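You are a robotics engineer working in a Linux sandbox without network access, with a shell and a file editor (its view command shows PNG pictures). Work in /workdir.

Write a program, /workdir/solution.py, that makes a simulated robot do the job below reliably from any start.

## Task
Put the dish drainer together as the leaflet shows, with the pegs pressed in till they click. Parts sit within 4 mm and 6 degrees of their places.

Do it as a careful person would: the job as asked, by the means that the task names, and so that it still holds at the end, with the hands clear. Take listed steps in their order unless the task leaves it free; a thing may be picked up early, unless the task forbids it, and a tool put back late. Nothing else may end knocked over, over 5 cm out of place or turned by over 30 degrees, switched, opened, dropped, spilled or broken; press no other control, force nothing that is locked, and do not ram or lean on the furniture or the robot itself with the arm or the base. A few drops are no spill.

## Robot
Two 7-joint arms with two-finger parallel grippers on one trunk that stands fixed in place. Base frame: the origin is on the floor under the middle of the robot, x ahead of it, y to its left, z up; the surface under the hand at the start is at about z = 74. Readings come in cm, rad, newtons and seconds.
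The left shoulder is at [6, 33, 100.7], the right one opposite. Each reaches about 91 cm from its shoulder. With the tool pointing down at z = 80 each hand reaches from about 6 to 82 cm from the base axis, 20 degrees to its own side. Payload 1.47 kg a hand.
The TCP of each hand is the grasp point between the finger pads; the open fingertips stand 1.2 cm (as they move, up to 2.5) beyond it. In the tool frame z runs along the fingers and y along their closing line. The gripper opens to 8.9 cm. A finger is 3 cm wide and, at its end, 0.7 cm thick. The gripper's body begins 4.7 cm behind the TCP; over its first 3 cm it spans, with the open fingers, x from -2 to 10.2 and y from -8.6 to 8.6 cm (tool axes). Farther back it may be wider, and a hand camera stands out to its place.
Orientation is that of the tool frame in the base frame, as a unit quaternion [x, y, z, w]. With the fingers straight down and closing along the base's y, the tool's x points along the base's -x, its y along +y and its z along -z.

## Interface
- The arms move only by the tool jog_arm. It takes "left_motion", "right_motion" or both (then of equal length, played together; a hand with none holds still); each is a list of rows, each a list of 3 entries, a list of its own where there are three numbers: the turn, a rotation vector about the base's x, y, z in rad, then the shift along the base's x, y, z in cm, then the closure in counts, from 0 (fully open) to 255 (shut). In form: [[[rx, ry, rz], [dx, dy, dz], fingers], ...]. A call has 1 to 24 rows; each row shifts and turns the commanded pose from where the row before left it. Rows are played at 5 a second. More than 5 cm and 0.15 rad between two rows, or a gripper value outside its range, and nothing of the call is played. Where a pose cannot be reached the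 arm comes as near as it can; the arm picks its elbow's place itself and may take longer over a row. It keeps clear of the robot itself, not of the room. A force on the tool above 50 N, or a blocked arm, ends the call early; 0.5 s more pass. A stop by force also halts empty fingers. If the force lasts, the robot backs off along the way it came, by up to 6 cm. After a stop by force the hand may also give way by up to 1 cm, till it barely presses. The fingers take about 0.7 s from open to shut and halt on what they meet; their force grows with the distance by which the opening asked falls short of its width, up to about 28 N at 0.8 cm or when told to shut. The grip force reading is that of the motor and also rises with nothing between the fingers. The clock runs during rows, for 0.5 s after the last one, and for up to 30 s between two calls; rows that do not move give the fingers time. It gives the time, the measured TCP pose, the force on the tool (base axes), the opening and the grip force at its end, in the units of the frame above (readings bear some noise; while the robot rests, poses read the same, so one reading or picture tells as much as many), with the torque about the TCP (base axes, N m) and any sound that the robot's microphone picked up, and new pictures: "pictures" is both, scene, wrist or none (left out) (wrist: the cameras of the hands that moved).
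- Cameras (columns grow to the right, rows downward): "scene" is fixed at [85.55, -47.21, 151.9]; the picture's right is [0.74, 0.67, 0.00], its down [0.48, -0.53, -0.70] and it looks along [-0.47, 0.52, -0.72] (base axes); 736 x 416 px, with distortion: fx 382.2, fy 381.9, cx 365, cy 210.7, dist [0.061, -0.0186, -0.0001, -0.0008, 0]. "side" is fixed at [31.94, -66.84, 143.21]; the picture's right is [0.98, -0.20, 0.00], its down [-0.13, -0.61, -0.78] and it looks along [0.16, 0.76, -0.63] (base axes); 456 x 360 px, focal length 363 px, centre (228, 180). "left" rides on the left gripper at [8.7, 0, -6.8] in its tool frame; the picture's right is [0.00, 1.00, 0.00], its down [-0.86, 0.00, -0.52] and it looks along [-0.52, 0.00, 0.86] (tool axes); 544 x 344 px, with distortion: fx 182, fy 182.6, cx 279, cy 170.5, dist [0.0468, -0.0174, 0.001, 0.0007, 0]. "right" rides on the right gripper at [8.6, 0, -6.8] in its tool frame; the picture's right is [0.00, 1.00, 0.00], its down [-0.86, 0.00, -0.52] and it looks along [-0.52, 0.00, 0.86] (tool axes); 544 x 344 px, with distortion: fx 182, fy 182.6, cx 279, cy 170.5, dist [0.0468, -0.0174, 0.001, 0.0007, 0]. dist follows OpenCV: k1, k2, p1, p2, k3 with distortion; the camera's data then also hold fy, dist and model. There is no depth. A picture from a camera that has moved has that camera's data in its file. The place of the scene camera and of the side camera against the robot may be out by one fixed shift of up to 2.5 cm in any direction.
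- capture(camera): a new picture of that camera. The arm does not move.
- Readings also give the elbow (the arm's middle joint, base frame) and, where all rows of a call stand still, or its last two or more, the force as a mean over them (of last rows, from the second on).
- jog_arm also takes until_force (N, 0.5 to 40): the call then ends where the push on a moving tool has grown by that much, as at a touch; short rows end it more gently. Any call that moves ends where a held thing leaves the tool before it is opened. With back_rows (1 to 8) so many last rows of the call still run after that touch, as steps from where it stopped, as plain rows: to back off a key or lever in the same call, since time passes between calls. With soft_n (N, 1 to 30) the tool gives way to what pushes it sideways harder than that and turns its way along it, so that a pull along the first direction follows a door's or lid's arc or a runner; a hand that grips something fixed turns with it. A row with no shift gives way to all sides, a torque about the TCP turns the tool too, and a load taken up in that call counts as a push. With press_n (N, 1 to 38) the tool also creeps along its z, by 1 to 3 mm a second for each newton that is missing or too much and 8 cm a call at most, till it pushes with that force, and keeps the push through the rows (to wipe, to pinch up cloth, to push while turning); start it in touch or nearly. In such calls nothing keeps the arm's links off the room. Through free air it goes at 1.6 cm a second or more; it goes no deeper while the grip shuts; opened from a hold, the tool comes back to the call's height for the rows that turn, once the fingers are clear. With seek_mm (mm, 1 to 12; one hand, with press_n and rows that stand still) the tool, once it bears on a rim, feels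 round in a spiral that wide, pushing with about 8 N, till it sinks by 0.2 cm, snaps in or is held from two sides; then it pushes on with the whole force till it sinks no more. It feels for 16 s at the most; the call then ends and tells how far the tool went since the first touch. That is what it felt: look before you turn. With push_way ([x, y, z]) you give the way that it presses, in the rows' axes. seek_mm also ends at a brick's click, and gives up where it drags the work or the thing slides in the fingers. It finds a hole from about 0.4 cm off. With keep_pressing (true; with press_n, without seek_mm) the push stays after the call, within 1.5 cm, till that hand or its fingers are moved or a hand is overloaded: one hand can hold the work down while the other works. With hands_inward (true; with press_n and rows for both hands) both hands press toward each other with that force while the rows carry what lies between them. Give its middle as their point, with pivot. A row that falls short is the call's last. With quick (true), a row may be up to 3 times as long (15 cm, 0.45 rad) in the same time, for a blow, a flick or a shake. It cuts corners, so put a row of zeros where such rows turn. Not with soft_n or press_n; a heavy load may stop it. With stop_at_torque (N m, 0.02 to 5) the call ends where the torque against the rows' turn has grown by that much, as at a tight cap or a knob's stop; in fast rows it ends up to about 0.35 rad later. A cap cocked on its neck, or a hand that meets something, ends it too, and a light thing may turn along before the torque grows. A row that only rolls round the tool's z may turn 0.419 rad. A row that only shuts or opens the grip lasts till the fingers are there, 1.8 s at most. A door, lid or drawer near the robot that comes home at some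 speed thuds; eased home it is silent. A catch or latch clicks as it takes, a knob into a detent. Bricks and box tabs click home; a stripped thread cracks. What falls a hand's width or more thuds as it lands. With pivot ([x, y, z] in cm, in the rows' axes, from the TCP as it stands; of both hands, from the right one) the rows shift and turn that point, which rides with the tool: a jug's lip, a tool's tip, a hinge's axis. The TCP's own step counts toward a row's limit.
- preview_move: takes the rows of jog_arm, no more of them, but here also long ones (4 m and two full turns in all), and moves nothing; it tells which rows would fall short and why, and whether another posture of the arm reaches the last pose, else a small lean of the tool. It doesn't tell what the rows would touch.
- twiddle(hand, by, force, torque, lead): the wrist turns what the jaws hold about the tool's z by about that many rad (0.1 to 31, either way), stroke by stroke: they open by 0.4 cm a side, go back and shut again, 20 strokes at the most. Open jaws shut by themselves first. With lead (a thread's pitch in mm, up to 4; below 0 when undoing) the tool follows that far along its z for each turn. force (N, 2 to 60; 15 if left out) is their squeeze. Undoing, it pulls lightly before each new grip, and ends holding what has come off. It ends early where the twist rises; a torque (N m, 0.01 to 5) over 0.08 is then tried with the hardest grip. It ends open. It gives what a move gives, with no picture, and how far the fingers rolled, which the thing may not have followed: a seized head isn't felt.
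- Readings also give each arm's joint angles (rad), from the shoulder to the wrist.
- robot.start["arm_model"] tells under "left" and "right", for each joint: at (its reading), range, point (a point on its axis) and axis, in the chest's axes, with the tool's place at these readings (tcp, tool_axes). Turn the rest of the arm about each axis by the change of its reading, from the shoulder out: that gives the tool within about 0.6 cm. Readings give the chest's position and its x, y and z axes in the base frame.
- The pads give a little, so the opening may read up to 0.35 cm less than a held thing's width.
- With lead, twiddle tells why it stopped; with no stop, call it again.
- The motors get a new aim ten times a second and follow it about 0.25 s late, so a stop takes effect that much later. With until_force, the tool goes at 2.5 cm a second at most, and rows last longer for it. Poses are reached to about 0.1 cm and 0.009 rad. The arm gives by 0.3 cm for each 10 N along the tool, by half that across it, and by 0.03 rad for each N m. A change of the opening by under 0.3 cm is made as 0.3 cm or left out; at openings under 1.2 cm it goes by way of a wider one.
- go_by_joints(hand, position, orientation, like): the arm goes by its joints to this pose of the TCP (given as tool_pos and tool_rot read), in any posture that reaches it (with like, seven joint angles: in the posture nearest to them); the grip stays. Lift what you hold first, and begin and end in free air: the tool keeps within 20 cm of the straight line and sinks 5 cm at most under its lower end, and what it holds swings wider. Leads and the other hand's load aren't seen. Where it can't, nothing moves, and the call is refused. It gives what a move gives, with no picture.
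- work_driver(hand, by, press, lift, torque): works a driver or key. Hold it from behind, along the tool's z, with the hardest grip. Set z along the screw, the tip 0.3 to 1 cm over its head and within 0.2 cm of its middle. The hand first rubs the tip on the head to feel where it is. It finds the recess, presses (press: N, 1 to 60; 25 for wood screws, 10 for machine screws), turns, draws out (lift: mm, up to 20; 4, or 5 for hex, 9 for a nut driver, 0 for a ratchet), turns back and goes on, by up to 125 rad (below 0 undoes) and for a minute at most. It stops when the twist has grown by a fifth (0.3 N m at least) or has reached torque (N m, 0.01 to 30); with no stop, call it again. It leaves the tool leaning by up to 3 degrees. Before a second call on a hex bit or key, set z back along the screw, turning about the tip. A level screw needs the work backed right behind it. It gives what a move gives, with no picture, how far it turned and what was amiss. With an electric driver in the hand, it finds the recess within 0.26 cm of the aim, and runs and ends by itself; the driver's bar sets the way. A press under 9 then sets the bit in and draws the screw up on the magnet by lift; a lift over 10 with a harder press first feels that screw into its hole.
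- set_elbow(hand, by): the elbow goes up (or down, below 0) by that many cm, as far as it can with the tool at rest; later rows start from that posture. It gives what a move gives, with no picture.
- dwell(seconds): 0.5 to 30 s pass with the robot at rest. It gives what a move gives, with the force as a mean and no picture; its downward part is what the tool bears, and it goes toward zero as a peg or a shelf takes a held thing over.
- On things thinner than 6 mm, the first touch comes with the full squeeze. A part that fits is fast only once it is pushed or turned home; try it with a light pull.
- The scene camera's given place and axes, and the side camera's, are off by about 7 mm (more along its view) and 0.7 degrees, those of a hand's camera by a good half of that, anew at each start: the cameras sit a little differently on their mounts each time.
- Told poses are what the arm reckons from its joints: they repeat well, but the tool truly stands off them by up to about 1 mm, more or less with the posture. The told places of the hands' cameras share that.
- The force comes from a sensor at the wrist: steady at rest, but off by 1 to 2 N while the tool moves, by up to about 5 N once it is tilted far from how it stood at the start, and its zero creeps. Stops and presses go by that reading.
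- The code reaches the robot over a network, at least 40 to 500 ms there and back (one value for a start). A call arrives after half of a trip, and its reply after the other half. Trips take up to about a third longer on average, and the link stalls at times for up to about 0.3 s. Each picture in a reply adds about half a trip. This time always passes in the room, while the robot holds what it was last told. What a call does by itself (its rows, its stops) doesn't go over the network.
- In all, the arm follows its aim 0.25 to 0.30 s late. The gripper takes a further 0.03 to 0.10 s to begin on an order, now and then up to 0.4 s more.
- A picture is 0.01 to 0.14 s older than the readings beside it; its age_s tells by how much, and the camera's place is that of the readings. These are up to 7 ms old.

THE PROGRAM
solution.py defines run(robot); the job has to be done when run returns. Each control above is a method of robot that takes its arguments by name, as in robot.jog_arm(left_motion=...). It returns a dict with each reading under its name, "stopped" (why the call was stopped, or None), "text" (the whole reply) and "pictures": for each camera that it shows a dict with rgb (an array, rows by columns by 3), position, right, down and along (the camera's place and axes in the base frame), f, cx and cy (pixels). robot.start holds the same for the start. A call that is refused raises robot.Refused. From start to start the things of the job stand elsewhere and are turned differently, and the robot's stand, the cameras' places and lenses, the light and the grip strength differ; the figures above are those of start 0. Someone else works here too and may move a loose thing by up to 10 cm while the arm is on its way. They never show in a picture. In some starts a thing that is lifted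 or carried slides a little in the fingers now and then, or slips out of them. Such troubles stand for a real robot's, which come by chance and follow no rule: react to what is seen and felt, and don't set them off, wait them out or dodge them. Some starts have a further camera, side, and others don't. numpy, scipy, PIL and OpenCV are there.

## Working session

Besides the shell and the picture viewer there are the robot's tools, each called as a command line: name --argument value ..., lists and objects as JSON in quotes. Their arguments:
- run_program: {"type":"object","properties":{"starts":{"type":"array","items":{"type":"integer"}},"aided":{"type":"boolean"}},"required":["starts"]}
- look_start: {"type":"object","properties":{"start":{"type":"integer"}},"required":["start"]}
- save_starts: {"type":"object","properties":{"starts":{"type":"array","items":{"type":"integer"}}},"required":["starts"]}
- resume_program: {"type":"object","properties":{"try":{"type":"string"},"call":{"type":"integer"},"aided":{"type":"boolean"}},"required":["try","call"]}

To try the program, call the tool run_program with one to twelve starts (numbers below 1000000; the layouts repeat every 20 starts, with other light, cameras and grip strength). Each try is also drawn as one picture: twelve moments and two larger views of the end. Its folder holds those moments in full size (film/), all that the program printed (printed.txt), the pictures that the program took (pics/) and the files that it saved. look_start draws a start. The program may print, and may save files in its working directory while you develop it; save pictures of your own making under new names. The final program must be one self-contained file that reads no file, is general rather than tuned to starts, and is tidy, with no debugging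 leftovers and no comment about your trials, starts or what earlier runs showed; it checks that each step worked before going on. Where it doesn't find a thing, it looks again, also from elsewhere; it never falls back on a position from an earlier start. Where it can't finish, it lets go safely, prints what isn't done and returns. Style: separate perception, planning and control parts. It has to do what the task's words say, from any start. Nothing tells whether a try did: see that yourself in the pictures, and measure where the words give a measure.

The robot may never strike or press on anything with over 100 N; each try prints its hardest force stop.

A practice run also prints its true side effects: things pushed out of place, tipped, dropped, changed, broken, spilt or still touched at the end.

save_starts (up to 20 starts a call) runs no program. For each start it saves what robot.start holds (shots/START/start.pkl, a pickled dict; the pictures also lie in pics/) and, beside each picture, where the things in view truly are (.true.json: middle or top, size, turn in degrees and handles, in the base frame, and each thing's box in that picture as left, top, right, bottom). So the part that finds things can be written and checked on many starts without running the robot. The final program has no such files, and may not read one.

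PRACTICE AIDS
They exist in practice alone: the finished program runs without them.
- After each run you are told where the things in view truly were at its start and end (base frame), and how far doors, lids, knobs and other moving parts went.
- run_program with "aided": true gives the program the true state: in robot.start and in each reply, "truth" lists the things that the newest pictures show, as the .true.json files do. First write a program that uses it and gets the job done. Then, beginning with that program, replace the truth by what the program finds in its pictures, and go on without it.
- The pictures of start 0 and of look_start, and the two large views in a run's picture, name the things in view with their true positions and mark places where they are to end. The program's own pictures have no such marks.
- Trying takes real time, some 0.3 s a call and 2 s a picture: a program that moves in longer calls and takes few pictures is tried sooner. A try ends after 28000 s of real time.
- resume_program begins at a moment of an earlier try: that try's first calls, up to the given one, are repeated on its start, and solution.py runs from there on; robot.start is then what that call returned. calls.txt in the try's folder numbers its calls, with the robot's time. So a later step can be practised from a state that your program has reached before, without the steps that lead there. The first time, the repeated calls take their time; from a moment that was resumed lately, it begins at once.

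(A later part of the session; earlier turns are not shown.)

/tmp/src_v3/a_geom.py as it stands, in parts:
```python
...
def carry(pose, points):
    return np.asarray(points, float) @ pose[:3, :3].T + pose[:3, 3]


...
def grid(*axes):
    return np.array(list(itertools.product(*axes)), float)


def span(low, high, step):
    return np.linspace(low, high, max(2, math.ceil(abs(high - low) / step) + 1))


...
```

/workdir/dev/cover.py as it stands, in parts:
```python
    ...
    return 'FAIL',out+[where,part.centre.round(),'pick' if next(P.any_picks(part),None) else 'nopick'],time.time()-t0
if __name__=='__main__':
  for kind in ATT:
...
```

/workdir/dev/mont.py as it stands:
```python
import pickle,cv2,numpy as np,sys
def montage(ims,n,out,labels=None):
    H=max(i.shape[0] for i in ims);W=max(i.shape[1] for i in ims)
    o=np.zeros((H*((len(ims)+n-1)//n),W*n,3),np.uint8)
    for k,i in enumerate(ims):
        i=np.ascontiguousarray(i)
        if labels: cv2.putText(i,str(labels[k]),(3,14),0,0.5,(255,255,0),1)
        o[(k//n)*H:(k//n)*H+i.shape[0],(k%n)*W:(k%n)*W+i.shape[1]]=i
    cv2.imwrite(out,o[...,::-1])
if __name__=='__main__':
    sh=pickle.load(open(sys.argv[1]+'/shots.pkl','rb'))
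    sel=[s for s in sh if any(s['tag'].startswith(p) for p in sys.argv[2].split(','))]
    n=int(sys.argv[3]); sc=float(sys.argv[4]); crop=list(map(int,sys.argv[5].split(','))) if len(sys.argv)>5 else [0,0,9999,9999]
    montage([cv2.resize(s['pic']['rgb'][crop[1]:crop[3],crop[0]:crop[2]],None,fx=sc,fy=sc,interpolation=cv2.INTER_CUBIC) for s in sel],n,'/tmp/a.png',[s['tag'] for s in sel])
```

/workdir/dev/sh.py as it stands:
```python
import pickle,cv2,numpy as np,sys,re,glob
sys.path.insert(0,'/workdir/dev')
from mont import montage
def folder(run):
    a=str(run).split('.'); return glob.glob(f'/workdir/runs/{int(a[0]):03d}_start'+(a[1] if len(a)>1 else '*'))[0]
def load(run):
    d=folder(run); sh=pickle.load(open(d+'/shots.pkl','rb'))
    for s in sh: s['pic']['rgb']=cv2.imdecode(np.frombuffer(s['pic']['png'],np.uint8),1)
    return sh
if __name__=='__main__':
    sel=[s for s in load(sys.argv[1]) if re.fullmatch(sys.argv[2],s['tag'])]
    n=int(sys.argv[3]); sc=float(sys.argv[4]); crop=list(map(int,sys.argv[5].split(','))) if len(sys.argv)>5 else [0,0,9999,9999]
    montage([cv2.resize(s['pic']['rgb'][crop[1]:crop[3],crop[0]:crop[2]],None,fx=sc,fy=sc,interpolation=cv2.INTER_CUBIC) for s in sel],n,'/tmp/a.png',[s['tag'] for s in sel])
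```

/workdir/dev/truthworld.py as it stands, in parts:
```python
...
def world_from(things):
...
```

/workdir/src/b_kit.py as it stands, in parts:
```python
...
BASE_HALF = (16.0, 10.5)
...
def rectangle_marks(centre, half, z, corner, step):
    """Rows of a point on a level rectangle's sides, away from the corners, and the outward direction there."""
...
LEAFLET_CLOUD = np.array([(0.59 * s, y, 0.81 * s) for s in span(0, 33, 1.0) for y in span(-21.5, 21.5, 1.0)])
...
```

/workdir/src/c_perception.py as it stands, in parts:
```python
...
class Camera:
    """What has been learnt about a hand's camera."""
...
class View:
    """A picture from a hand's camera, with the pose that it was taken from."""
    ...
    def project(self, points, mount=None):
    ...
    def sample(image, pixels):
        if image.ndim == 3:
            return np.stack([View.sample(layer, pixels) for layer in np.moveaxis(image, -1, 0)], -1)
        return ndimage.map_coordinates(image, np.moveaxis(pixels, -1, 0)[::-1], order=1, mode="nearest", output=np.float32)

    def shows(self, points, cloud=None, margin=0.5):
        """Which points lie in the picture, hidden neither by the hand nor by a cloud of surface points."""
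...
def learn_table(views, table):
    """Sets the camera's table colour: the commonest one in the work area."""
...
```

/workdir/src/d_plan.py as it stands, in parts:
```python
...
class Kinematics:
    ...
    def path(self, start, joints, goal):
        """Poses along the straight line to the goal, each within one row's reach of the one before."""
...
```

View /tmp/a.png

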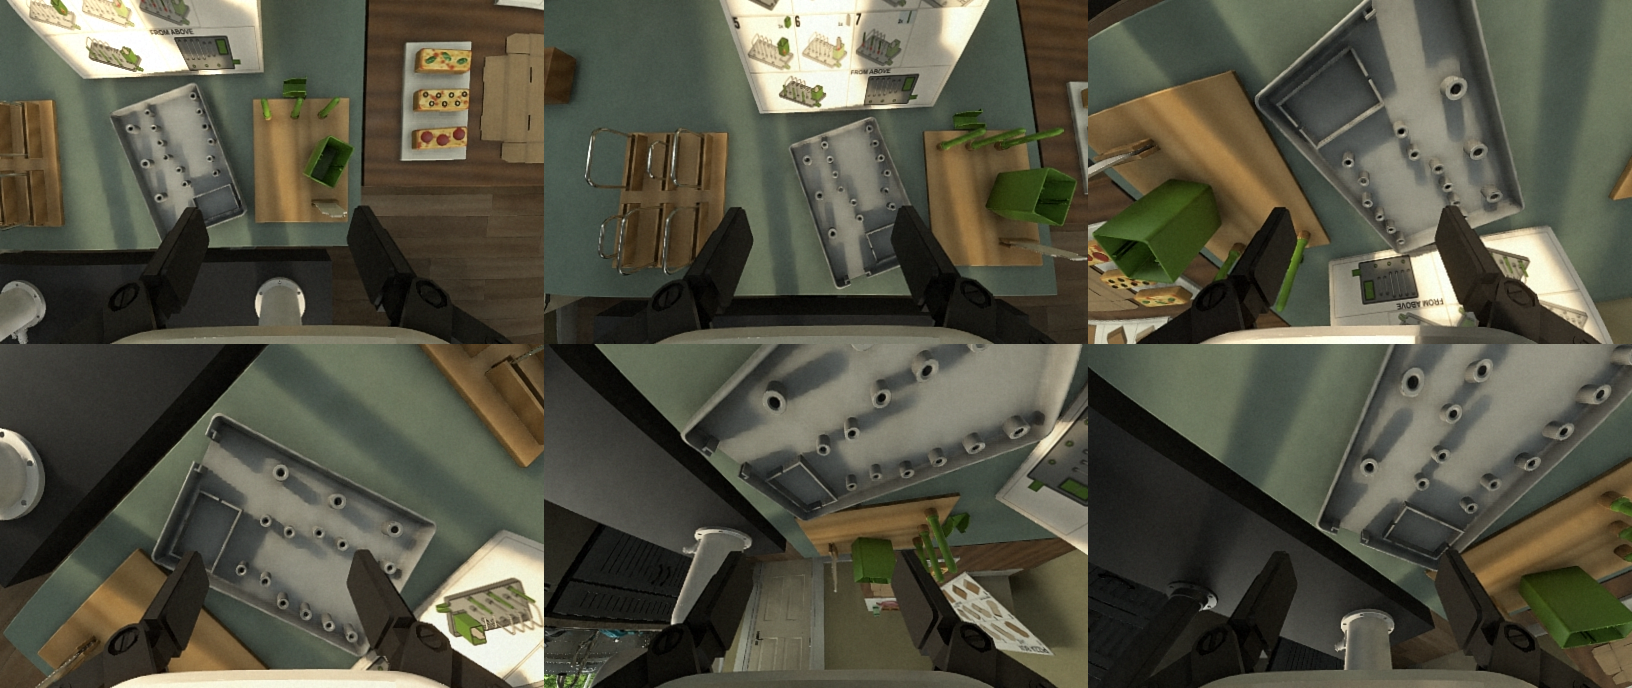

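```bash
cd /workdir/dev; export OMP_NUM_THREADS=1; python3 - <<'E'
from sh import *
np.set_printoptions(precision=1,suppress=True,linewidth=200)
sh=load('22.125')
def tr(s,n): 
    t=[t for t in s['truth'] if t['name']==n]; return (t[0]['centre'][:2],t[0]['yaw']) if t else None
for s in sh:
    if 90<s['call']<180: print(s['call'],s['tag'],s['hand'],s['tool'][:3,3],s['tool'][:3,2],s['tool'][:3,0],tr(s,'cutlery cup board'),tr(s,'cup divider'))
for s in sh:
    if 535<s['call']<565: print(s['call'],s['tag'],s['hand'],s['tool'][:3,3],s['tool'][:3,2],s['tool'][:3,0],tr(s,'leaflet'))
print(s['world']['leaflet'])
E
sed -n 148,160p ../runs/022_start125/calls.txt | cut -c1-150
```

```text
92 board left [ 45.1  32.1 100.6] [ 0.1 -0.  -1. ] [ 1.  -0.   0.1] ([39.6, -39.1], -86.0) ([30.0, -45.4], -86.0)
95 board left [ 46.   28.  100.3] [-0.   0.1 -1. ] [ 0.2 -1.  -0.1] ([39.6, -39.1], -86.0) ([30.0, -45.4], -86.0)
98 board left [ 44.9  31.9 100.8] [-0. -0. -1.] [-0.7 -0.7  0. ] ([39.6, -39.1], -86.0) ([30.0, -45.4], -86.0)
105 0spo_see right [ 32.1 -31.8  85.3] [-0.  0. -1.] [-0.7 -0.7 -0. ] ([39.6, -39.1], -86.0) ([30.0, -45.4], -86.0)
110 0spo_see right [ 29.8 -34.1  88.5] [-0.2  0.  -1. ] [ 1.  -0.  -0.2] ([39.6, -39.1], -86.0) ([30.0, -45.4], -86.0)
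115 0spo_see right [ 29.6 -34.1  88.5] [ 0.1 -0.2 -1. ] [-0.7  0.7 -0.2] ([39.6, -39.1], -86.0) ([30.0, -45.4], -86.0)
121 0spo_pre right [ 30.5 -35.4  86.8] [-0.2  0.1 -1. ] [ 1.   0.2 -0.2] ([39.6, -39.1], -86.0) ([30.0, -45.4], -86.0)
126 0spo_at right [ 30.2 -33.9  78. ] [-0.2 -0.  -1. ] [ 1.   0.2 -0.2] ([39.6, -39.1], -86.0) ([30.0, -45.4], -86.0)
129 0spo_lift right [ 30.2 -34.   81.5] [-0.2 -0.  -1. ] [ 1.   0.2 -0.2] ([39.6, -39.1], -86.0) ([30.0, -45.4], -86.0)
131 0spo_hover right [36.9 -5.9 92.3] [ 0.   0.2 -1. ] [-0.  -1.  -0.2] ([39.6, -39.1], -86.0) ([30.0, -45.4], -86.0)
137 0spo_near right [ 32.8 -17.7  81.8] [ 0.   0.2 -1. ] [-0.  -1.  -0.2] ([39.6, -39.1], -86.0) ([30.0, -45.4], -86.0)
138 0spo_near left [41.3 -9.8 95.1] [-0.5 -0.4 -0.8] [ 0.6  0.5 -0.6] ([39.6, -39.1], -86.0) ([30.0, -45.4], -86.0)
149 0spo_out right [ 32.7 -17.8  83. ] [ 0.   0.2 -1. ] [-0.  -1.  -0.2] ([39.6, -39.1], -86.0) ([30.0, -45.4], -86.0)
150 0spo_out left [41.2 -9.8 95.1] [-0.5 -0.4 -0.8] [ 0.6  0.5 -0.6] ([39.6, -39.1], -86.0) ([30.0, -45.4], -86.0)
157 1tal_pre left [37.8 22.1 89.7] [-0.   0.3 -0.9] [ 1.   0.1 -0. ] ([39.6, -39.1], -86.0) ([30.0, -45.4], -86.0)
160 1tal_at left [37.6 23.7 85. ] [-0.   0.3 -0.9] [1.  0.1 0. ] ([39.6, -39.1], -86.0) ([30.0, -45.4], -86.0)
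163 1tal_lift left [37.6 23.7 88.5] [-0.   0.3 -0.9] [1.  0.1 0. ] ([39.6, -39.1], -86.0) ([30.0, -45.4], -86.0)
166 1tal_hover left [38.4  1.3 91.4] [ 0.   0.3 -0.9] [ 1. -0.  0.] ([39.6, -39.1], -86.0) ([30.0, -45.4], -86.0)
174 1tal_near left [41.9 14.1 88.4] [-0.   0.3 -0.9] [ 1. -0. -0.] ([41.3, -36.6], -87.0) ([31.4, -41.4], -87.0)
175 1tal_near right [51.  -1.5 88.3] [-0.5  0.8 -0.3] [-0.1  0.3  1. ] ([41.3, -36.6], -87.0) ([31.4, -41.4], -87.0)
536 8div_Rsearch right [ 64.2 -17.5  96.7] [-0.2  0.2 -1. ] [ 0.6 -0.8 -0.3] ([67.7, -9.0], -92.0)
539 8div_Rsearch right [ 59.4 -11.9  97.5] [ 0. -0. -1.] [ 1.  -0.2  0.1] ([67.7, -9.0], -92.0)
542 8div_Rsearch right [ 61.6 -10.   97.6] [-0.1 -0.1 -1. ] [ 0.6  0.8 -0.1] ([67.7, -9.0], -92.0)
545 8div_Rsearch right [ 60.  -12.5  97.8] [-0.   0.1 -1. ] [-0.1  1.   0.1] ([67.7, -9.0], -92.0)
548 8div_Rsearch right [53.7 -9.2 96.6] [ 0.3 -0.1 -1. ] [-0.9  0.4 -0.3] ([67.7, -9.0], -92.0)
551 8div_Rclose right [59.9 -7.4 92.1] [ 0. -0. -1.] [-0.9  0.3 -0. ] ([67.7, -9.0], -92.0)
554 8div_Rclose right [58.  -1.7 91.1] [ 0.1 -0.4 -0.9] [-0.2  0.9 -0.4] ([67.7, -9.0], -92.0)
557 8div_Rclose right [58.4 -8.  92.1] [-0. -0. -1.] [ 0.6  0.8 -0. ] ([67.7, -9.0], -92.0)
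560 8div_Rclose right [61.4 -7.3 92. ] [-0.3  0.  -1. ] [ 1.  -0.1 -0.3] ([70.4, -8.7], -90.0)
563 8div_Rclose right [58.4 -6.3 92.1] [-0.  0. -1.] [ 0.7 -0.8 -0. ] ([70.5, -8.7], -90.0)
[[  1.   -0.2   0.   91. ]
 [  0.2   1.    0.  -16. ]
 [  0.    0.    1.   74. ]
 [  0.    0.    0.    1. ]]
148 288.4 s jog_arm
149 288.6 s capture
150 288.9 s capture
151 290.6 s jog_arm
152 291.7 s set_elbow
153 296.7 s jog_arm
154 297.9 s set_elbow
155 301.9 s jog_arm
156 303.1 s jog_arm
157 303.2 s capture
158 304.3 s jog_arm
159 307.1 s jog_arm
160 307.3 s capture
```

```bash
cd /workdir; cat src/e_control.py; sed -n 1,215p src/d_plan.py
```

```text
# ========================================================================================= control

ROWS_PER_CALL = 24
SHUT = 255
GRIP_TOLERANCE = 0.22       # between the opening and the width of what is held


class Trouble(Exception):
    """A step didn't work out; the text says how."""


class Slip(Trouble):
    """A part has got away, near a known place."""

    def __init__(self, text, place):
        super().__init__(text)
        self.place = place


class Link:
    """The robot and its latest readings."""

    def __init__(self, robot):
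        self.robot, self.readings, self.arms = robot, robot.start, []

    def call(self, control, **arguments):
        """Returns why the call was stopped, or None."""
        try:
            self.readings = getattr(self.robot, control)(**arguments)
        except self.robot.Refused as refusal:
            raise Trouble(f"the robot refused a move: {refusal}")
        dbg_call(self, control, arguments)  #DBG
        for arm in self.arms:
            if arm.load and arm.opening < arm.hold.width - GRIP_TOLERANCE:
                lost, arm.load = arm.load, None
                raise Slip(f"the {lost.name} slipped out of the fingers", carry(arm.pose @ arm.held, lost.middle))
        return self.readings["stopped"]


class Arm(Kinematics):
    """One arm with its gripper and its camera."""

    def __init__(self, link, hand):
        super().__init__(link.robot.start, hand)
        self.link, self.hand = link, hand
        self.camera = Camera()
        self.closure = 0
        self.load, self.hold = None, None       # the Kind of part that the hand holds, and its Hold
        self.parked = False
        link.arms.append(self)

    def reading(self, name):
        return np.array(self.link.readings[f"{self.hand}_{name}"], float)

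    @property
    def other(self):
        return next(arm for arm in self.link.arms if arm is not self)

    @property
    def pose(self):
        return frame(Rotation.from_quat(self.reading("tool_rot")).as_matrix(), self.reading("tool_pos"))

    @property
    def joints(self):
        return self.reading("joint angles")

    @property
    def opening(self):
        return float(self.reading("opening"))

    @property
    def held(self):
        """The load's pose in the tool frame."""
        return inv(self.hold.tool_in_part)

    @property
    def body(self):
        return hand_body(self.opening, self.load, self.load and self.held)

    def jog(self, steps, **options):
        """Plays (turn, shift) steps. Returns why they were stopped, or None."""
        rows = [[np.asarray(swing, float).tolist(), np.asarray(step, float).tolist(), self.closure] for swing, step in steps]
        for first in range(0, len(rows), ROWS_PER_CALL):
            stopped = self.link.call("jog_arm", **{f"{self.hand}_motion": rows[first:first + ROWS_PER_CALL]}, **options)
            if stopped:
                return stopped
        return None

    def follow(self, poses, **options):
        return self.jog([(rotvec(b @ inv(a)), b[:3, 3] - a[:3, 3]) for a, b in zip([self.pose] + poses, poses)], **options)

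    def slide(self, vector, step=4.5, **options):
        """Shifts the tool without turning it."""
        count = max(1, math.ceil(norm(vector) / step))
        return self.jog([(np.zeros(3), np.asarray(vector) / count)] * count, **options)

    def wait(self, rows=1, **options):
        return self.jog([(np.zeros(3), np.zeros(3))] * rows, **options)

    def travel(self, goal, terrain):
        """Goes to the goal over the terrain, feeling its way on the last stretch down. True if it got there."""
        body, self.parked = self.body, False
        for _ in range(3):
            if abs(self.joints[2]) > 0.5 and terrain.lift(self.pose, body) == 0:
                self.link.call("set_elbow", hand=self.hand, by=30)
            self.follow(route(self, terrain, self.pose, self.joints, goal, body))
            above = self.pose
            if norm((above - goal)[:2, 3]) > 3 or angle_between(above, goal) > 8:
                sidestep = np.array([3, 5 * self.side, 1])      # away from the trunk and from the other arm
                if terrain.lift(shift(*sidestep) @ self.pose, body) == 0:
                    self.slide(sidestep)
                continue
            if gap(above, goal) > 0.3 and self.follow(straight(above, goal, 1.5), until_force=6):
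                self.follow(straight(self.pose, above))
                raise Trouble(f"the {self.hand} hand met something on its way down")
            if gap(self.pose, goal) < 0.4 and angle_between(self.pose, goal) < 1.5:
                return True
        dbg('  short', self.hand, goal[:3, 3], self.pose[:3, 3], angle_between(self.pose, goal), self.joints)  #DBG
        return False

    def settle(self, goal, point=(0, 0, 0), tolerance=0.035):
        """Brings a point of the tool frame exactly over where it is at the goal. False if something is in the way."""
        for _ in range(3):
            if angle_between(self.pose, goal) < 0.45 and gap(self.pose, goal) < 1.0:
                break
            if self.follow(straight(self.pose, goal, 0.8), until_force=5):
                return False
        for _ in range(6):
            error = carry(goal, point) - carry(self.pose, point)
            if norm(error[:2]) < tolerance:
                break
            if self.slide(error + (0.15 * UP if norm(error) < 0.13 else 0), until_force=5):
                return False
        return True

    def feel_down(self, depth, force=3.0, step=0.2):
        """Sinks by `depth`, or till the tool meets something. True if it met something."""
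        return self.slide(-depth * UP, step, until_force=force) is not None

    def seek(self):
        """Feels round on a rim for the way in."""
        self.wait(2, press_n=9, seek_mm=5, push_way=(-UP).tolist())

    def open_to(self, opening):
        self.load = None
        self.closure = int(np.clip(round(SHUT * (1 - opening / FULL_OPENING)), 0, SHUT))
        self.wait()

    def grip(self, kind, hold, opening):
        """Shuts the fingers on a part; if they don't meet it as they should, they go back to `opening`."""
        self.open_to(0)
        dbg(' grip', self.opening, self.reading('gripper_force'), self.reading('contact_force'))  #DBG
        if abs(self.opening - hold.width) > GRIP_TOLERANCE:
            self.open_to(opening)
            raise Trouble(f"the fingers missed the {kind.name}")
        self.load, self.hold = kind, hold

    def back_off(self, distance):
        self.slide(-distance * self.pose[:3, 2], 1.5)

    def look(self):
        picture = self.link.robot.capture(camera=self.hand)["pictures"][self.hand]
        dbg_shot(self, picture)  #DBG
        return View(picture, self.pose, self.opening, self.camera)

# ======================================================================================== planning

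FINGERS_DOWN = frame(np.diag([1.0, -1.0, -1.0]))
STRAIGHT_ELBOW = 0.8            # the elbow joint stays bent by more than this
WRIST_ROLL_LIMIT = 2.7
TRUNK_ROOM = 21.0               # in front of the trunk, the wrist stays beyond this x
VIEW_AIM = 13.0                 # what is looked at lies this many degrees above the picture's middle


def tool_down(azimuth, lean=0.0):
    """Fingers down with the camera on the side of `azimuth`; `lean` swings the fingertips to that side."""
    return turn("z", azimuth) @ turn("y", -lean) @ FINGERS_DOWN


def looking_at(target, distance, azimuth, off):
    """The tool pose whose camera sees the target above the fingers, from `off` degrees off the vertical."""
    camera = np.asarray(target, float) + distance * (turn("z", azimuth) @ turn("y", off))[:3, 2]
    tool = tool_down(azimuth, CAMERA_LEAN - VIEW_AIM - off)
    return shift(*(camera - tool[:3, :3] @ CAMERA_IN_TOOL)) @ tool


class Kinematics:
    """One arm's joints, for judging reach and for turning the wrist the way round that it can go."""

    def __init__(self, start, hand):
        model = start["arm_model"][hand]
        chest = frame(np.array(start["chest axes"]).T, start["chest position"])
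        self.home, self.limits = np.array(model["at"]), np.array(model["range"])
        self.points, self.axes = carry(chest, model["point"]), np.array(model["axis"]) @ chest[:3, :3].T
        self.axes /= norm(self.axes, axis=1)[:, None]
        self.tool = chest @ frame(np.array(model["tool_axes"]).T, model["tcp"])
        self.shoulder = self.points[0]
        self.side = math.copysign(1, self.shoulder[1])

    def forward(self, joints):
        """The tool's pose, and a point and the direction of each joint's axis."""
        matrix, origin, points, axes = np.eye(3), np.zeros(3), [], []
        for point, axis, angle in zip(self.points, self.axes, joints - self.home):
            points.append(matrix @ point + origin)
            axes.append(matrix @ axis)
            step = rotation(axes[-1] * angle)
            matrix, origin = step @ matrix, step @ (origin - points[-1]) + points[-1]
        return frame(matrix, origin) @ self.tool, np.array(points), np.array(axes)

    def figure(self, joints, opening):
        """Points on the hand and on the arm from the elbow on."""
        return np.r_[carry(self.forward(joints)[0], hand_cloud(opening)[::7]), self.forearm(joints)]

    def forearm(self, joints):
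        points = self.forward(joints)[1]
        middles = np.r_[np.linspace(points[3], points[5], 8), (points[5:6] + points[6:7]) / 2]
        return (middles[:, None] + 6 * np.r_[np.eye(3), -np.eye(3)]).reshape(-1, 3)

    def bearing(self, point):
        return math.degrees(math.atan2(point[1] - self.shoulder[1], point[0] - self.shoulder[0]))

    def solve(self, goal):
        """Joint angles for the goal with the elbow up, or None."""
        joints = np.array([math.radians(self.bearing(goal[:3, 3])) * self.axes[0][2], 0.2, 0, 1.8, 0, 1.1, 0])
        pose, _, axes = self.forward(joints)
        joints[6] = math.atan2(axes[6] @ np.cross(pose[:3, 0], goal[:3, 0]), pose[:3, 0] @ goal[:3, 0])
        free = [0, 1, 3, 4, 5, 6]
        for _ in range(25):
            pose, points, axes = self.forward(joints)
            error = np.r_[goal[:3, 3] - pose[:3, 3], 30 * rotvec(goal @ inv(pose))]
            if norm(error) < 0.03:
                joints[6] = (joints[6] + math.pi) % (2 * math.pi) - math.pi
                return joints
            jacobian = np.c_[np.cross(axes, pose[:3, 3] - points), 30 * axes].T[:, free]
            step = np.linalg.solve(jacobian.T @ jacobian + np.eye(6), jacobian.T @ error)
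            joints[free] += step / max(1, abs(step).max() / 0.4)
        return None

    def near_trunk(self, joints):
        x, y, _ = self.forward(joints)[1][5]
        return x < TRUNK_ROOM and y * self.side < abs(self.shoulder[1]) - 8

    def allows(self, joints):
        return (joints is not None and joints[3] > STRAIGHT_ELBOW and joints[5] > 0.15 and not self.near_trunk(joints)
                and np.all(joints > self.limits[:, 0] + 0.1) and np.all(joints < self.limits[:, 1] - 0.1))

    def reaches(self, goal):
        return self.allows(self.solve(goal))

    def strain(self, goal, terrain=None):
        """0 for a comfortable pose, more near the arm's limits; infinite beyond them, or if the forearm meets the terrain."""
        joints = self.solve(goal)
        if not self.allows(joints) or abs(joints[6]) > WRIST_ROLL_LIMIT or terrain and terrain.lift(np.eye(4), self.forearm(joints)):
            return math.inf
        return 2 * max(0, 1.1 - joints[3]) + max(0, abs(joints[6]) - 1.8) + max(0, 0.4 - joints[5])

    def path(self, start, joints, goal):
        """Poses along the straight line to the goal, each within one row's reach of the one before."""
        target = self.solve(goal)

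        def attitude(t):
            if target is None:
                return rotation(t * rotvec(goal @ inv(start))) @ start[:3, :3]
            return rotation((1 - t) * slack) @ self.forward(joints + t * (target - joints))[0][:3, :3]

        slack = rotvec(start @ inv(self.forward(joints)[0]))
        probes = [attitude(t) for t in np.linspace(0, 1, 21)]
        sweep = 20 * max(norm(rotvec(b @ a.T)) for a, b in zip(probes, probes[1:]))
        count = max(1, math.ceil(sweep / 0.13), math.ceil(gap(start, goal) / 4))
        return [frame(attitude(t), start[:3, 3] + t * (goal[:3, 3] - start[:3, 3]))
                for t in np.linspace(0, 1, count + 1)[1:-1]] + [goal]


def room_for(kind, pose, obstacles):
    """The least room beside a part that is let down to `pose`."""
    half = np.array(kind.size) / 2
    column = np.array([[(-half[0], -half[1], 0.3), (half[0], half[1], 30)]])
    return box_distance(carry(inv(pose), obstacles), column).min()


class Terrain:
    """A height map of the table and of what stands on it, widened by a margin, for moves through the air."""
    ORIGIN, SHAPE = np.array([-10.0, -110.0]), (140, 220)

    def __init__(self, world, but=(), margin=3):
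        points = world.obstacles(but)
        heights = np.full(self.SHAPE, world.table + max(BOARD_TOP, world.unknown))
        if world.base is not None and world.unknown <= PARTS_HEIGHT:
            heights[self.cells(carry(world.base, grid(span(-16, 16, 0.5), span(-10.5, 10.5, 0.5), (0,))))] = world.table + BASE_RIM
        np.maximum.at(heights, self.cells(points), points[:, 2])
        self.heights = ndimage.maximum_filter(heights, size=2 * margin + 1)
        self.ceiling = world.table + PARTS_HEIGHT + 1.0

    def cells(self, points):
        return tuple(np.clip(np.rint(points[:, :2] - self.ORIGIN).astype(int), 0, np.array(self.SHAPE) - 1).T)

    def lift(self, tool, body, spare=1.5):
        """How much higher the tool has to be for `body` (points in the tool frame) to pass over everything."""
        points = carry(tool, body)
        return max(0.0, (self.heights[self.cells(points)] + spare - points[:, 2]).max())

    def hover(self, tool, body):
        return raised(tool, self.lift(tool, body))

    def cruise(self, arm, tool, body):
        """The tool raised, as far as the arm reaches, till it would pass over any part, wherever that has been put."""
        low = self.hover(tool, body)
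        for rise in np.arange(self.ceiling - carry(low, body)[:, 2].min(), 0, -2.0):
            if arm.reaches(raised(low, rise)):
                return raised(low, rise)
        return low


def hand_body(opening, kind=None, part_in_tool=None):
    """Points on the hand and on what it holds, in the tool frame."""
    body = np.concatenate([grid(*box.T) for box in gripper_boxes(opening)] + [WRIST_SWEEP])
    return body if kind is None else np.r_[body, carry(part_in_tool, kind.cloud[::3])]


def route(arm, terrain, start, joints, goal, body):
    """Poses that lead from start, straight up and then over the terrain, to above the goal."""
    level = [start] + arm.path(start, joints, goal)
    far = abs(carry(start, body) - carry(goal, body))[:, :2].max() > 6
    heights = np.array([(terrain.cruise(arm, pose, body) if far else terrain.hover(pose, body))[2, 3] for pose in level])
    for k in range(1, len(level) - 1):
        if arm.reaches(raised(level[k], min(heights[:k].max(), heights[k + 1:].max()) - level[k][2, 3])):
            heights[k] = max(heights[k], min(heights[:k].max(), heights[k + 1:].max()))
    corners = [start] + [raised(pose, z - pose[2, 3]) for pose, z in zip(level, heights)]
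    poses = []
    for a, b in zip(corners, corners[1:]):
        if gap(a, b) > 0.05 or angle_between(a, b) > 0.05:
            poses += straight(a, b)
    return poses


def straight(a, b, step=4.5):
    count = max(1, math.ceil(gap(a, b) / step), math.ceil(angle_between(a, b) / 8.2))
    swing = rotvec(b @ inv(a))
    return [frame(rotation(t * swing) @ a[:3, :3], a[:3, 3] + t * (b[:3, 3] - a[:3, 3]))
            for t in np.linspace(0, 1, count + 1)[1:]]


@dataclass
class Hold:
    """A way to hold a part."""
    tool_in_part: np.ndarray
    point: np.ndarray           # of the part, between the pads
    width: float                # of the part there
    cost: float
    fitting: bool               # the part can be put into its seat when it is held so
    head_on: bool = False       # the hand comes and goes along its fingers, and not from above

    @property
    def release(self):
        """The opening that lets go."""
        return self.width + 1.2

    def way(self, pose):
        """Along which the open hand leaves the part at `pose`."""
        _, closing, fingers = (pose @ self.tool_in_part)[:3, :3].T
        return -fingers if self.head_on else unit(UP - closing[2] * closing)

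    def pivot(self, kind):
        """The frame in the part about which it can turn between the pads: y along their closing line, x along a hoop's wire."""
        across, closing, _ = self.tool_in_part[:3, :3].T
        if kind in HOOPS:
            across = unit(np.cross(closing, np.cross(np.eye(3)[0 if self.point[2] == kind.hold[2] else 2], closing)))
        return frame(np.c_[across, closing, np.cross(across, closing)], self.point)


@dataclass
class Transfer:
    arm: Kinematics
    hold: Hold
    opening: float              # of the fingers on their way to the part
    target: np.ndarray          # where the part is to go, or to be handed over
    cost: float


LEANS = (0, 10, -10, 20, -20, 30, -30, 38, -38)
```

```bash
cd /workdir/dev; export OMP_NUM_THREADS=1; cat truthworld.py | head -40; grep -n "LEAFLET" ../src/b_kit.py; cat > mkover.py <<'E'
from off import *
import os
out=pickle.load(open('/workdir/dev/over.pkl','rb')) if os.path.exists('/workdir/dev/over.pkl') else {}
for d in sorted(glob.glob('/workdir/runs/*/shots.pkl')):
    st=int(d.split('start')[1].split('/')[0])
    if st in out: continue
    sh=pickle.load(open(d,'rb'))
    if 'hand' not in sh[0]: continue
    ov=[s for s in sh if s['tag']=='over'][:6]
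    if len(ov)<6 or 'png' not in ov[0]['pic']: continue
    tr={}
    for s in sh[:40][::-1]:
        for t in s['truth']: tr[t['name']]=t
    out[st]=(ov,list(tr.values()))
pickle.dump(out,open('/workdir/dev/over.pkl','wb')); print(sorted(out))
E
python3 mkover.py; du -sh ../runs; df -h /workdir | tail -1
```

```text
KN={'tall hoop':(TALL_HOOP,90),'low hoop':(LOW_HOOP,90),'cutlery cup':(CUP,90),'cup divider':(DIVIDER,0),'drain spout':(SPOUT,0),'glass peg':(PEG,0)}
def true_pose(t):
    k,dy=KN[t['name']]; c=t['centre']; return upright(c[0],c[1],c[2]-k.size[2]/2,t['yaw']+dy)
def world_from(things):
    w=World(); seen=set()
    for t in things:
        c=t.get('centre'); key=(t['name'],tuple(c or ()))
        if key in seen: continue
        seen.add(key)
        if t['name']=='drainer base': w.base=upright(c[0],c[1],74,t['yaw'])
        if t['name']=='hoop board': w.hoop_board=upright(c[0],c[1],74,t['yaw']+90)
        if t['name']=='cutlery cup board': w.cup_board=upright(c[0],c[1],74,t['yaw']+90)
        if t['name']=='leaflet': w.leaflet=upright(c[0],c[1],74,t['yaw']+90)@shift(-9.65)
        if t['name'] in KN: w.parts.append(Part(KN[t['name']][0],true_pose(t)))
    return w
162:LEAFLET_CLOUD = np.array([(0.59 * s, y, 0.81 * s) for s in span(0, 33, 1.0) for y in span(-21.5, 21.5, 1.0)])
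163:LEAFLET_TILES = [np.array([(0.59 * s, y, 0.81 * s) for s in (low, low + 6) for y in (left, left + 7.5)])
166:LEAFLET_HEIGHT, PARTS_HEIGHT = 27.0, 12.6
221:    unknown: float = LEAFLET_HEIGHT     # how high things that haven't been found yet may stand
290:        things = [(self.hoop_board, HOOP_RAILS), (self.cup_board, CUP_BOARD_HOLDERS), (self.leaflet, LEAFLET_CLOUD), (self.base, BASE_CLOUD)]
[0, 1, 2, 3, 4, 5, 6, 7, 8, 9, 23, 24, 25, 26, 27, 29, 41, 81, 86, 89, 104, 105, 109, 125, 128, 145, 169]
5.2G	../runs
/dev/vda        252G  7.1G   75G   9% /
```

```bash
cd /workdir/dev; export OMP_NUM_THREADS=1; cat > o2.py <<'E'
from off import *
from PIL import Image
O=pickle.load(open('over.pkl','rb'))
def views_of(st):
    ov,tr=O[st]; cams={'left':Camera(),'right':Camera()}; vs=[]
    for s in ov:
        if 'rgb' not in s['pic']: s['pic']['rgb']=cv2.imdecode(np.frombuffer(s['pic']['png'],np.uint8),1)
        v=View(s['pic'],s['tool'],s['opening'],cams[s['hand']]); v.s=s; vs.append(v)
    for h in cams: learn_table([v for v in vs if v.s['hand']==h],74)
    return vs,world_from(tr)
if __name__=='__main__':
  for st in sorted(O):
    vs,w=views_of(st); vs=vs[3:]
    def col(p):
        c=np.concatenate([v.sample(cv2.blur(np.dstack([v.hue,v.grey]),(3,3)),v.project(p[v.shows(p)])) for v in vs]); 
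        return np.c_[0.8*c[:,0]+0.6*c[:,1],-0.6*c[:,0]+0.8*c[:,1],c[:,2]]
    T=col(carry(w.base,rectangle_marks((0,0),BASE_HALF+1.5,0,0.5,1)[:,0])); t=np.median(T,0)
    q=lambda c:' '.join('%5.2f,%5.2f'%tuple(np.percentile(c[:,k]-t[k],(20,80))) for k in range(3))
    print('%3d'%st,t.round(2),'T',q(T),'| B',q(col(carry(w.base,grid(span(-14,14,1),span(-8,8,1),(1,))))),'| W',q(col(carry(w.cup_board,grid(span(-9,9,1),span(-8,8,1),(1,))))),'| P',q(col(carry(w.leaflet,LEAFLET_CLOUD[LEAFLET_CLOUD[:,2]<14]))) if w.leaflet is not None else '')
E
python3 o2.py
```

```text
Traceback (most recent call last):
  File "/workdir/dev/o2.py", line 17, in <module>
    T=col(carry(w.base,rectangle_marks((0,0),BASE_HALF+1.5,0,0.5,1)[:,0])); t=np.median(T,0)
                                             ~~~~~~~~~^~~~
TypeError: can only concatenate tuple (not "float") to tuple
```

```bash
cd /workdir/dev; export OMP_NUM_THREADS=1; sed -i 's/BASE_HALF+1.5/np.add(BASE_HALF,1.5)/' o2.py; python3 o2.py
```

```text
  0 [0.14 0.04 4.36] T -0.04, 0.01 -0.02, 0.01 -0.19, 0.11 | B -0.12,-0.11 -0.03,-0.01  0.09, 0.36 | W -0.08,-0.07  0.42, 0.45  0.24, 0.41 | P -0.12,-0.09  0.04, 0.05  0.17, 0.80
  1 [ 0.14 -0.06  4.63] T -0.08, 0.02 -0.01, 0.01 -0.17, 0.10 | B -0.10,-0.09 -0.01,-0.00  0.14, 0.36 | W -0.06,-0.04  0.42, 0.46  0.21, 0.32 | P -0.11,-0.07  0.04, 0.07  0.05, 0.78
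  2 [0.1  0.04 4.48] T -0.06, 0.01 -0.02, 0.01 -0.18, 0.12 | B -0.10,-0.10 -0.03,-0.02  0.09, 0.33 | W -0.06,-0.05  0.42, 0.46  0.02, 0.22 | P -0.11,-0.09  0.03, 0.05  0.03, 0.59
  3 [0.12 0.06 4.75] T -0.07, 0.01 -0.02, 0.03 -0.17, 0.10 | B -0.10,-0.09 -0.00, 0.01  0.08, 0.31 | W -0.05,-0.04  0.41, 0.46  0.08, 0.29 | P -0.11,-0.04  0.02, 0.04 -0.04, 0.66
  4 [0.13 0.06 4.43] T -0.04, 0.01 -0.02, 0.01 -0.12, 0.09 | B -0.11,-0.10 -0.03,-0.01  0.14, 0.40 | W -0.07,-0.05  0.42, 0.48  0.10, 0.40 | P -0.11,-0.09  0.04, 0.06  0.23, 0.79
  5 [0.14 0.01 4.62] T -0.03, 0.02 -0.01, 0.01 -0.14, 0.05 | B -0.11,-0.09 -0.02,-0.01  0.06, 0.34 | W -0.05,-0.03  0.43, 0.47  0.06, 0.27 | P -0.10,-0.07  0.04, 0.06  0.13, 0.69
  6 [0.11 0.08 4.78] T -0.04, 0.01 -0.01, 0.01 -0.15, 0.11 | B -0.11,-0.10 -0.02,-0.01  0.14, 0.33 | W -0.05, 0.38  0.40, 0.48 -0.22, 0.30 | P -0.10,-0.07  0.05, 0.07  0.05, 0.67
  7 [0.16 0.01 4.57] T -0.08, 0.01 -0.01, 0.01 -0.23, 0.15 | B -0.11,-0.10 -0.02,-0.01  0.31, 0.55 | W -0.06,-0.05  0.39, 0.43  0.29, 0.46 | P -0.11,-0.08  0.06, 0.08  0.04, 0.72
  8 [0.11 0.13 4.87] T -0.09, 0.03 -0.01, 0.01 -0.17, 0.09 | B -0.10,-0.09 -0.02,-0.01  0.12, 0.44 | W -0.05,-0.03  0.38, 0.43  0.17, 0.34 | P -0.07,-0.02  0.00, 0.06 -0.02, 0.64
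  9 [0.13 0.07 4.45] T -0.07, 0.01 -0.02, 0.01 -0.14, 0.14 | B -0.10,-0.09 -0.02,-0.01  0.21, 0.47 | W -0.06, 0.37  0.43, 0.52 -0.21, 0.30 | P -0.10,-0.08  0.04, 0.06  0.19, 0.68
 23 [0.14 0.01 4.59] T -0.01, 0.01 -0.02, 0.03 -0.15, 0.07 | B -0.10,-0.09 -0.04,-0.02  0.08, 0.27 | W -0.05,-0.02  0.46, 0.58  0.26, 0.62 | P -0.14,-0.08 -0.00, 0.16  0.44, 0.98
 24 [0.11 0.05 4.56] T -0.03, 0.01 -0.02, 0.01 -0.11, 0.09 | B -0.11,-0.10 -0.02,-0.01  0.17, 0.38 | W -0.06,-0.05  0.40, 0.44  0.05, 0.32 | P -0.11,-0.09  0.04, 0.05  0.15, 0.68
 25 [0.12 0.09 4.5 ] T -0.02, 0.01 -0.01, 0.01 -0.16, 0.09 | B -0.11,-0.09 -0.03,-0.02  0.11, 0.34 | W -0.07,-0.05  0.42, 0.47  0.11, 0.25 | P -0.10,-0.08  0.05, 0.07  0.08, 0.63
 26 [0.14 0.07 4.68] T -0.02, 0.01 -0.04, 0.02 -0.15, 0.12 | B -0.11,-0.10 -0.03,-0.00  0.12, 0.37 | W -0.06, 0.35  0.39, 0.47 -0.23, 0.34 | P -0.12,-0.10 -0.00, 0.02  0.14, 0.71
 27 [0.17 0.03 4.62] T -0.09, 0.01 -0.02, 0.01 -0.13, 0.12 | B -0.10,-0.10 -0.01,-0.00  0.16, 0.43 | W -0.06,-0.05  0.40, 0.43  0.33, 0.46 | P -0.11,-0.07  0.03, 0.06  0.00, 0.69
 29 [0.11 0.07 4.47] T -0.07, 0.01 -0.03, 0.01 -0.13, 0.13 | B -0.10,-0.09 -0.03,-0.01  0.14, 0.40 | W -0.06, 0.38  0.42, 0.51 -0.27, 0.26 | P -0.10,-0.07  0.02, 0.04  0.08, 0.71
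 41 [0.09 0.08 4.83] T -0.07, 0.01 -0.02, 0.01 -0.22, 0.19 | B -0.10,-0.09 -0.02,-0.01  0.22, 0.45 | W -0.05,-0.03  0.39, 0.44  0.25, 0.39 | P -0.09,-0.03  0.02, 0.05 -0.04, 0.66
 81 [ 0.11 -0.08  4.5 ] T -0.06, 0.01 -0.01, 0.00 -0.22, 0.21 | B -0.10,-0.10 -0.01,-0.00  0.17, 0.44 | W -0.07,-0.06  0.39, 0.43  0.26, 0.41 | P -0.10,-0.05  0.03, 0.08 -0.03, 0.70
 86 [ 0.13 -0.01  4.64] T -0.03, 0.01 -0.01, 0.01 -0.10, 0.08 | B -0.11,-0.10 -0.02,-0.02  0.13, 0.32 | W -0.06, 0.35  0.41, 0.47 -0.15, 0.35 | P -0.10,-0.08  0.07, 0.09  0.16, 0.75
 89 [0.12 0.11 4.33] T -0.05, 0.02 -0.03, 0.01 -0.11, 0.11 | B -0.10,-0.09 -0.03,-0.01  0.14, 0.45 | W -0.05, 0.37  0.43, 0.54 -0.14, 0.31 | P -0.10,-0.07  0.02, 0.07  0.29, 0.72
104 [0.11 0.04 4.75] T -0.08, 0.02 -0.03, 0.02 -0.05, 0.07 | B -0.10,-0.09 -0.02, 0.01  0.15, 0.36 | W -0.04,-0.02  0.42, 0.46  0.00, 0.31 | P -0.09,-0.04  0.02, 0.06  0.04, 0.75
105 [ 0.16 -0.03  4.27] T -0.01, 0.01 -0.01, 0.01 -0.05, 0.06 | B -0.12,-0.11 -0.03,-0.02  0.09, 0.34 | W -0.07,-0.05  0.44, 0.48  0.19, 0.35 | P -0.11,-0.07  0.06, 0.08  0.20, 0.78
109 [0.16 0.09 4.42] T -0.06, 0.02 -0.03, 0.02 -0.21, 0.18 | B -0.11,-0.09 -0.05, 0.01  0.06, 0.52 | W -0.06, 0.34  0.37, 0.50 -0.37, 0.31 | P -0.11,-0.08 -0.01, 0.10  0.31, 1.07
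125 [0.14 0.11 4.84] T -0.01, 0.01 -0.01, 0.00 -0.13, 0.14 | B -0.10,-0.09 -0.03,-0.02  0.12, 0.32 | W -0.05,-0.04  0.38, 0.43  0.17, 0.32 | P -0.10,-0.07  0.05, 0.06  0.13, 0.55
128 [0.09 0.12 4.73] T -0.02, 0.02 -0.01, 0.01 -0.22, 0.25 | B -0.09,-0.09 -0.02,-0.01  0.20, 0.49 | W -0.04,-0.03  0.37, 0.41  0.22, 0.40 | P -0.08,-0.05  0.02, 0.05  0.03, 0.67
145 [ 0.16 -0.16  4.63] T -0.03, 0.01 -0.01, 0.01 -0.13, 0.09 | B -0.11,-0.10 -0.02,-0.00  0.11, 0.38 | W -0.06,-0.05  0.42, 0.46  0.07, 0.26 | P -0.11,-0.08  0.06, 0.09  0.18, 0.69
169 [0.07 0.08 4.44] T -0.06, 0.04 -0.02, 0.03 -0.21, 0.10 | B -0.08,-0.07 -0.04,-0.02  0.13, 0.43 | W -0.03, 0.38  0.43, 0.56 -0.20, 0.36 | P -0.08,-0.05  0.05, 0.07  0.05, 0.74
```

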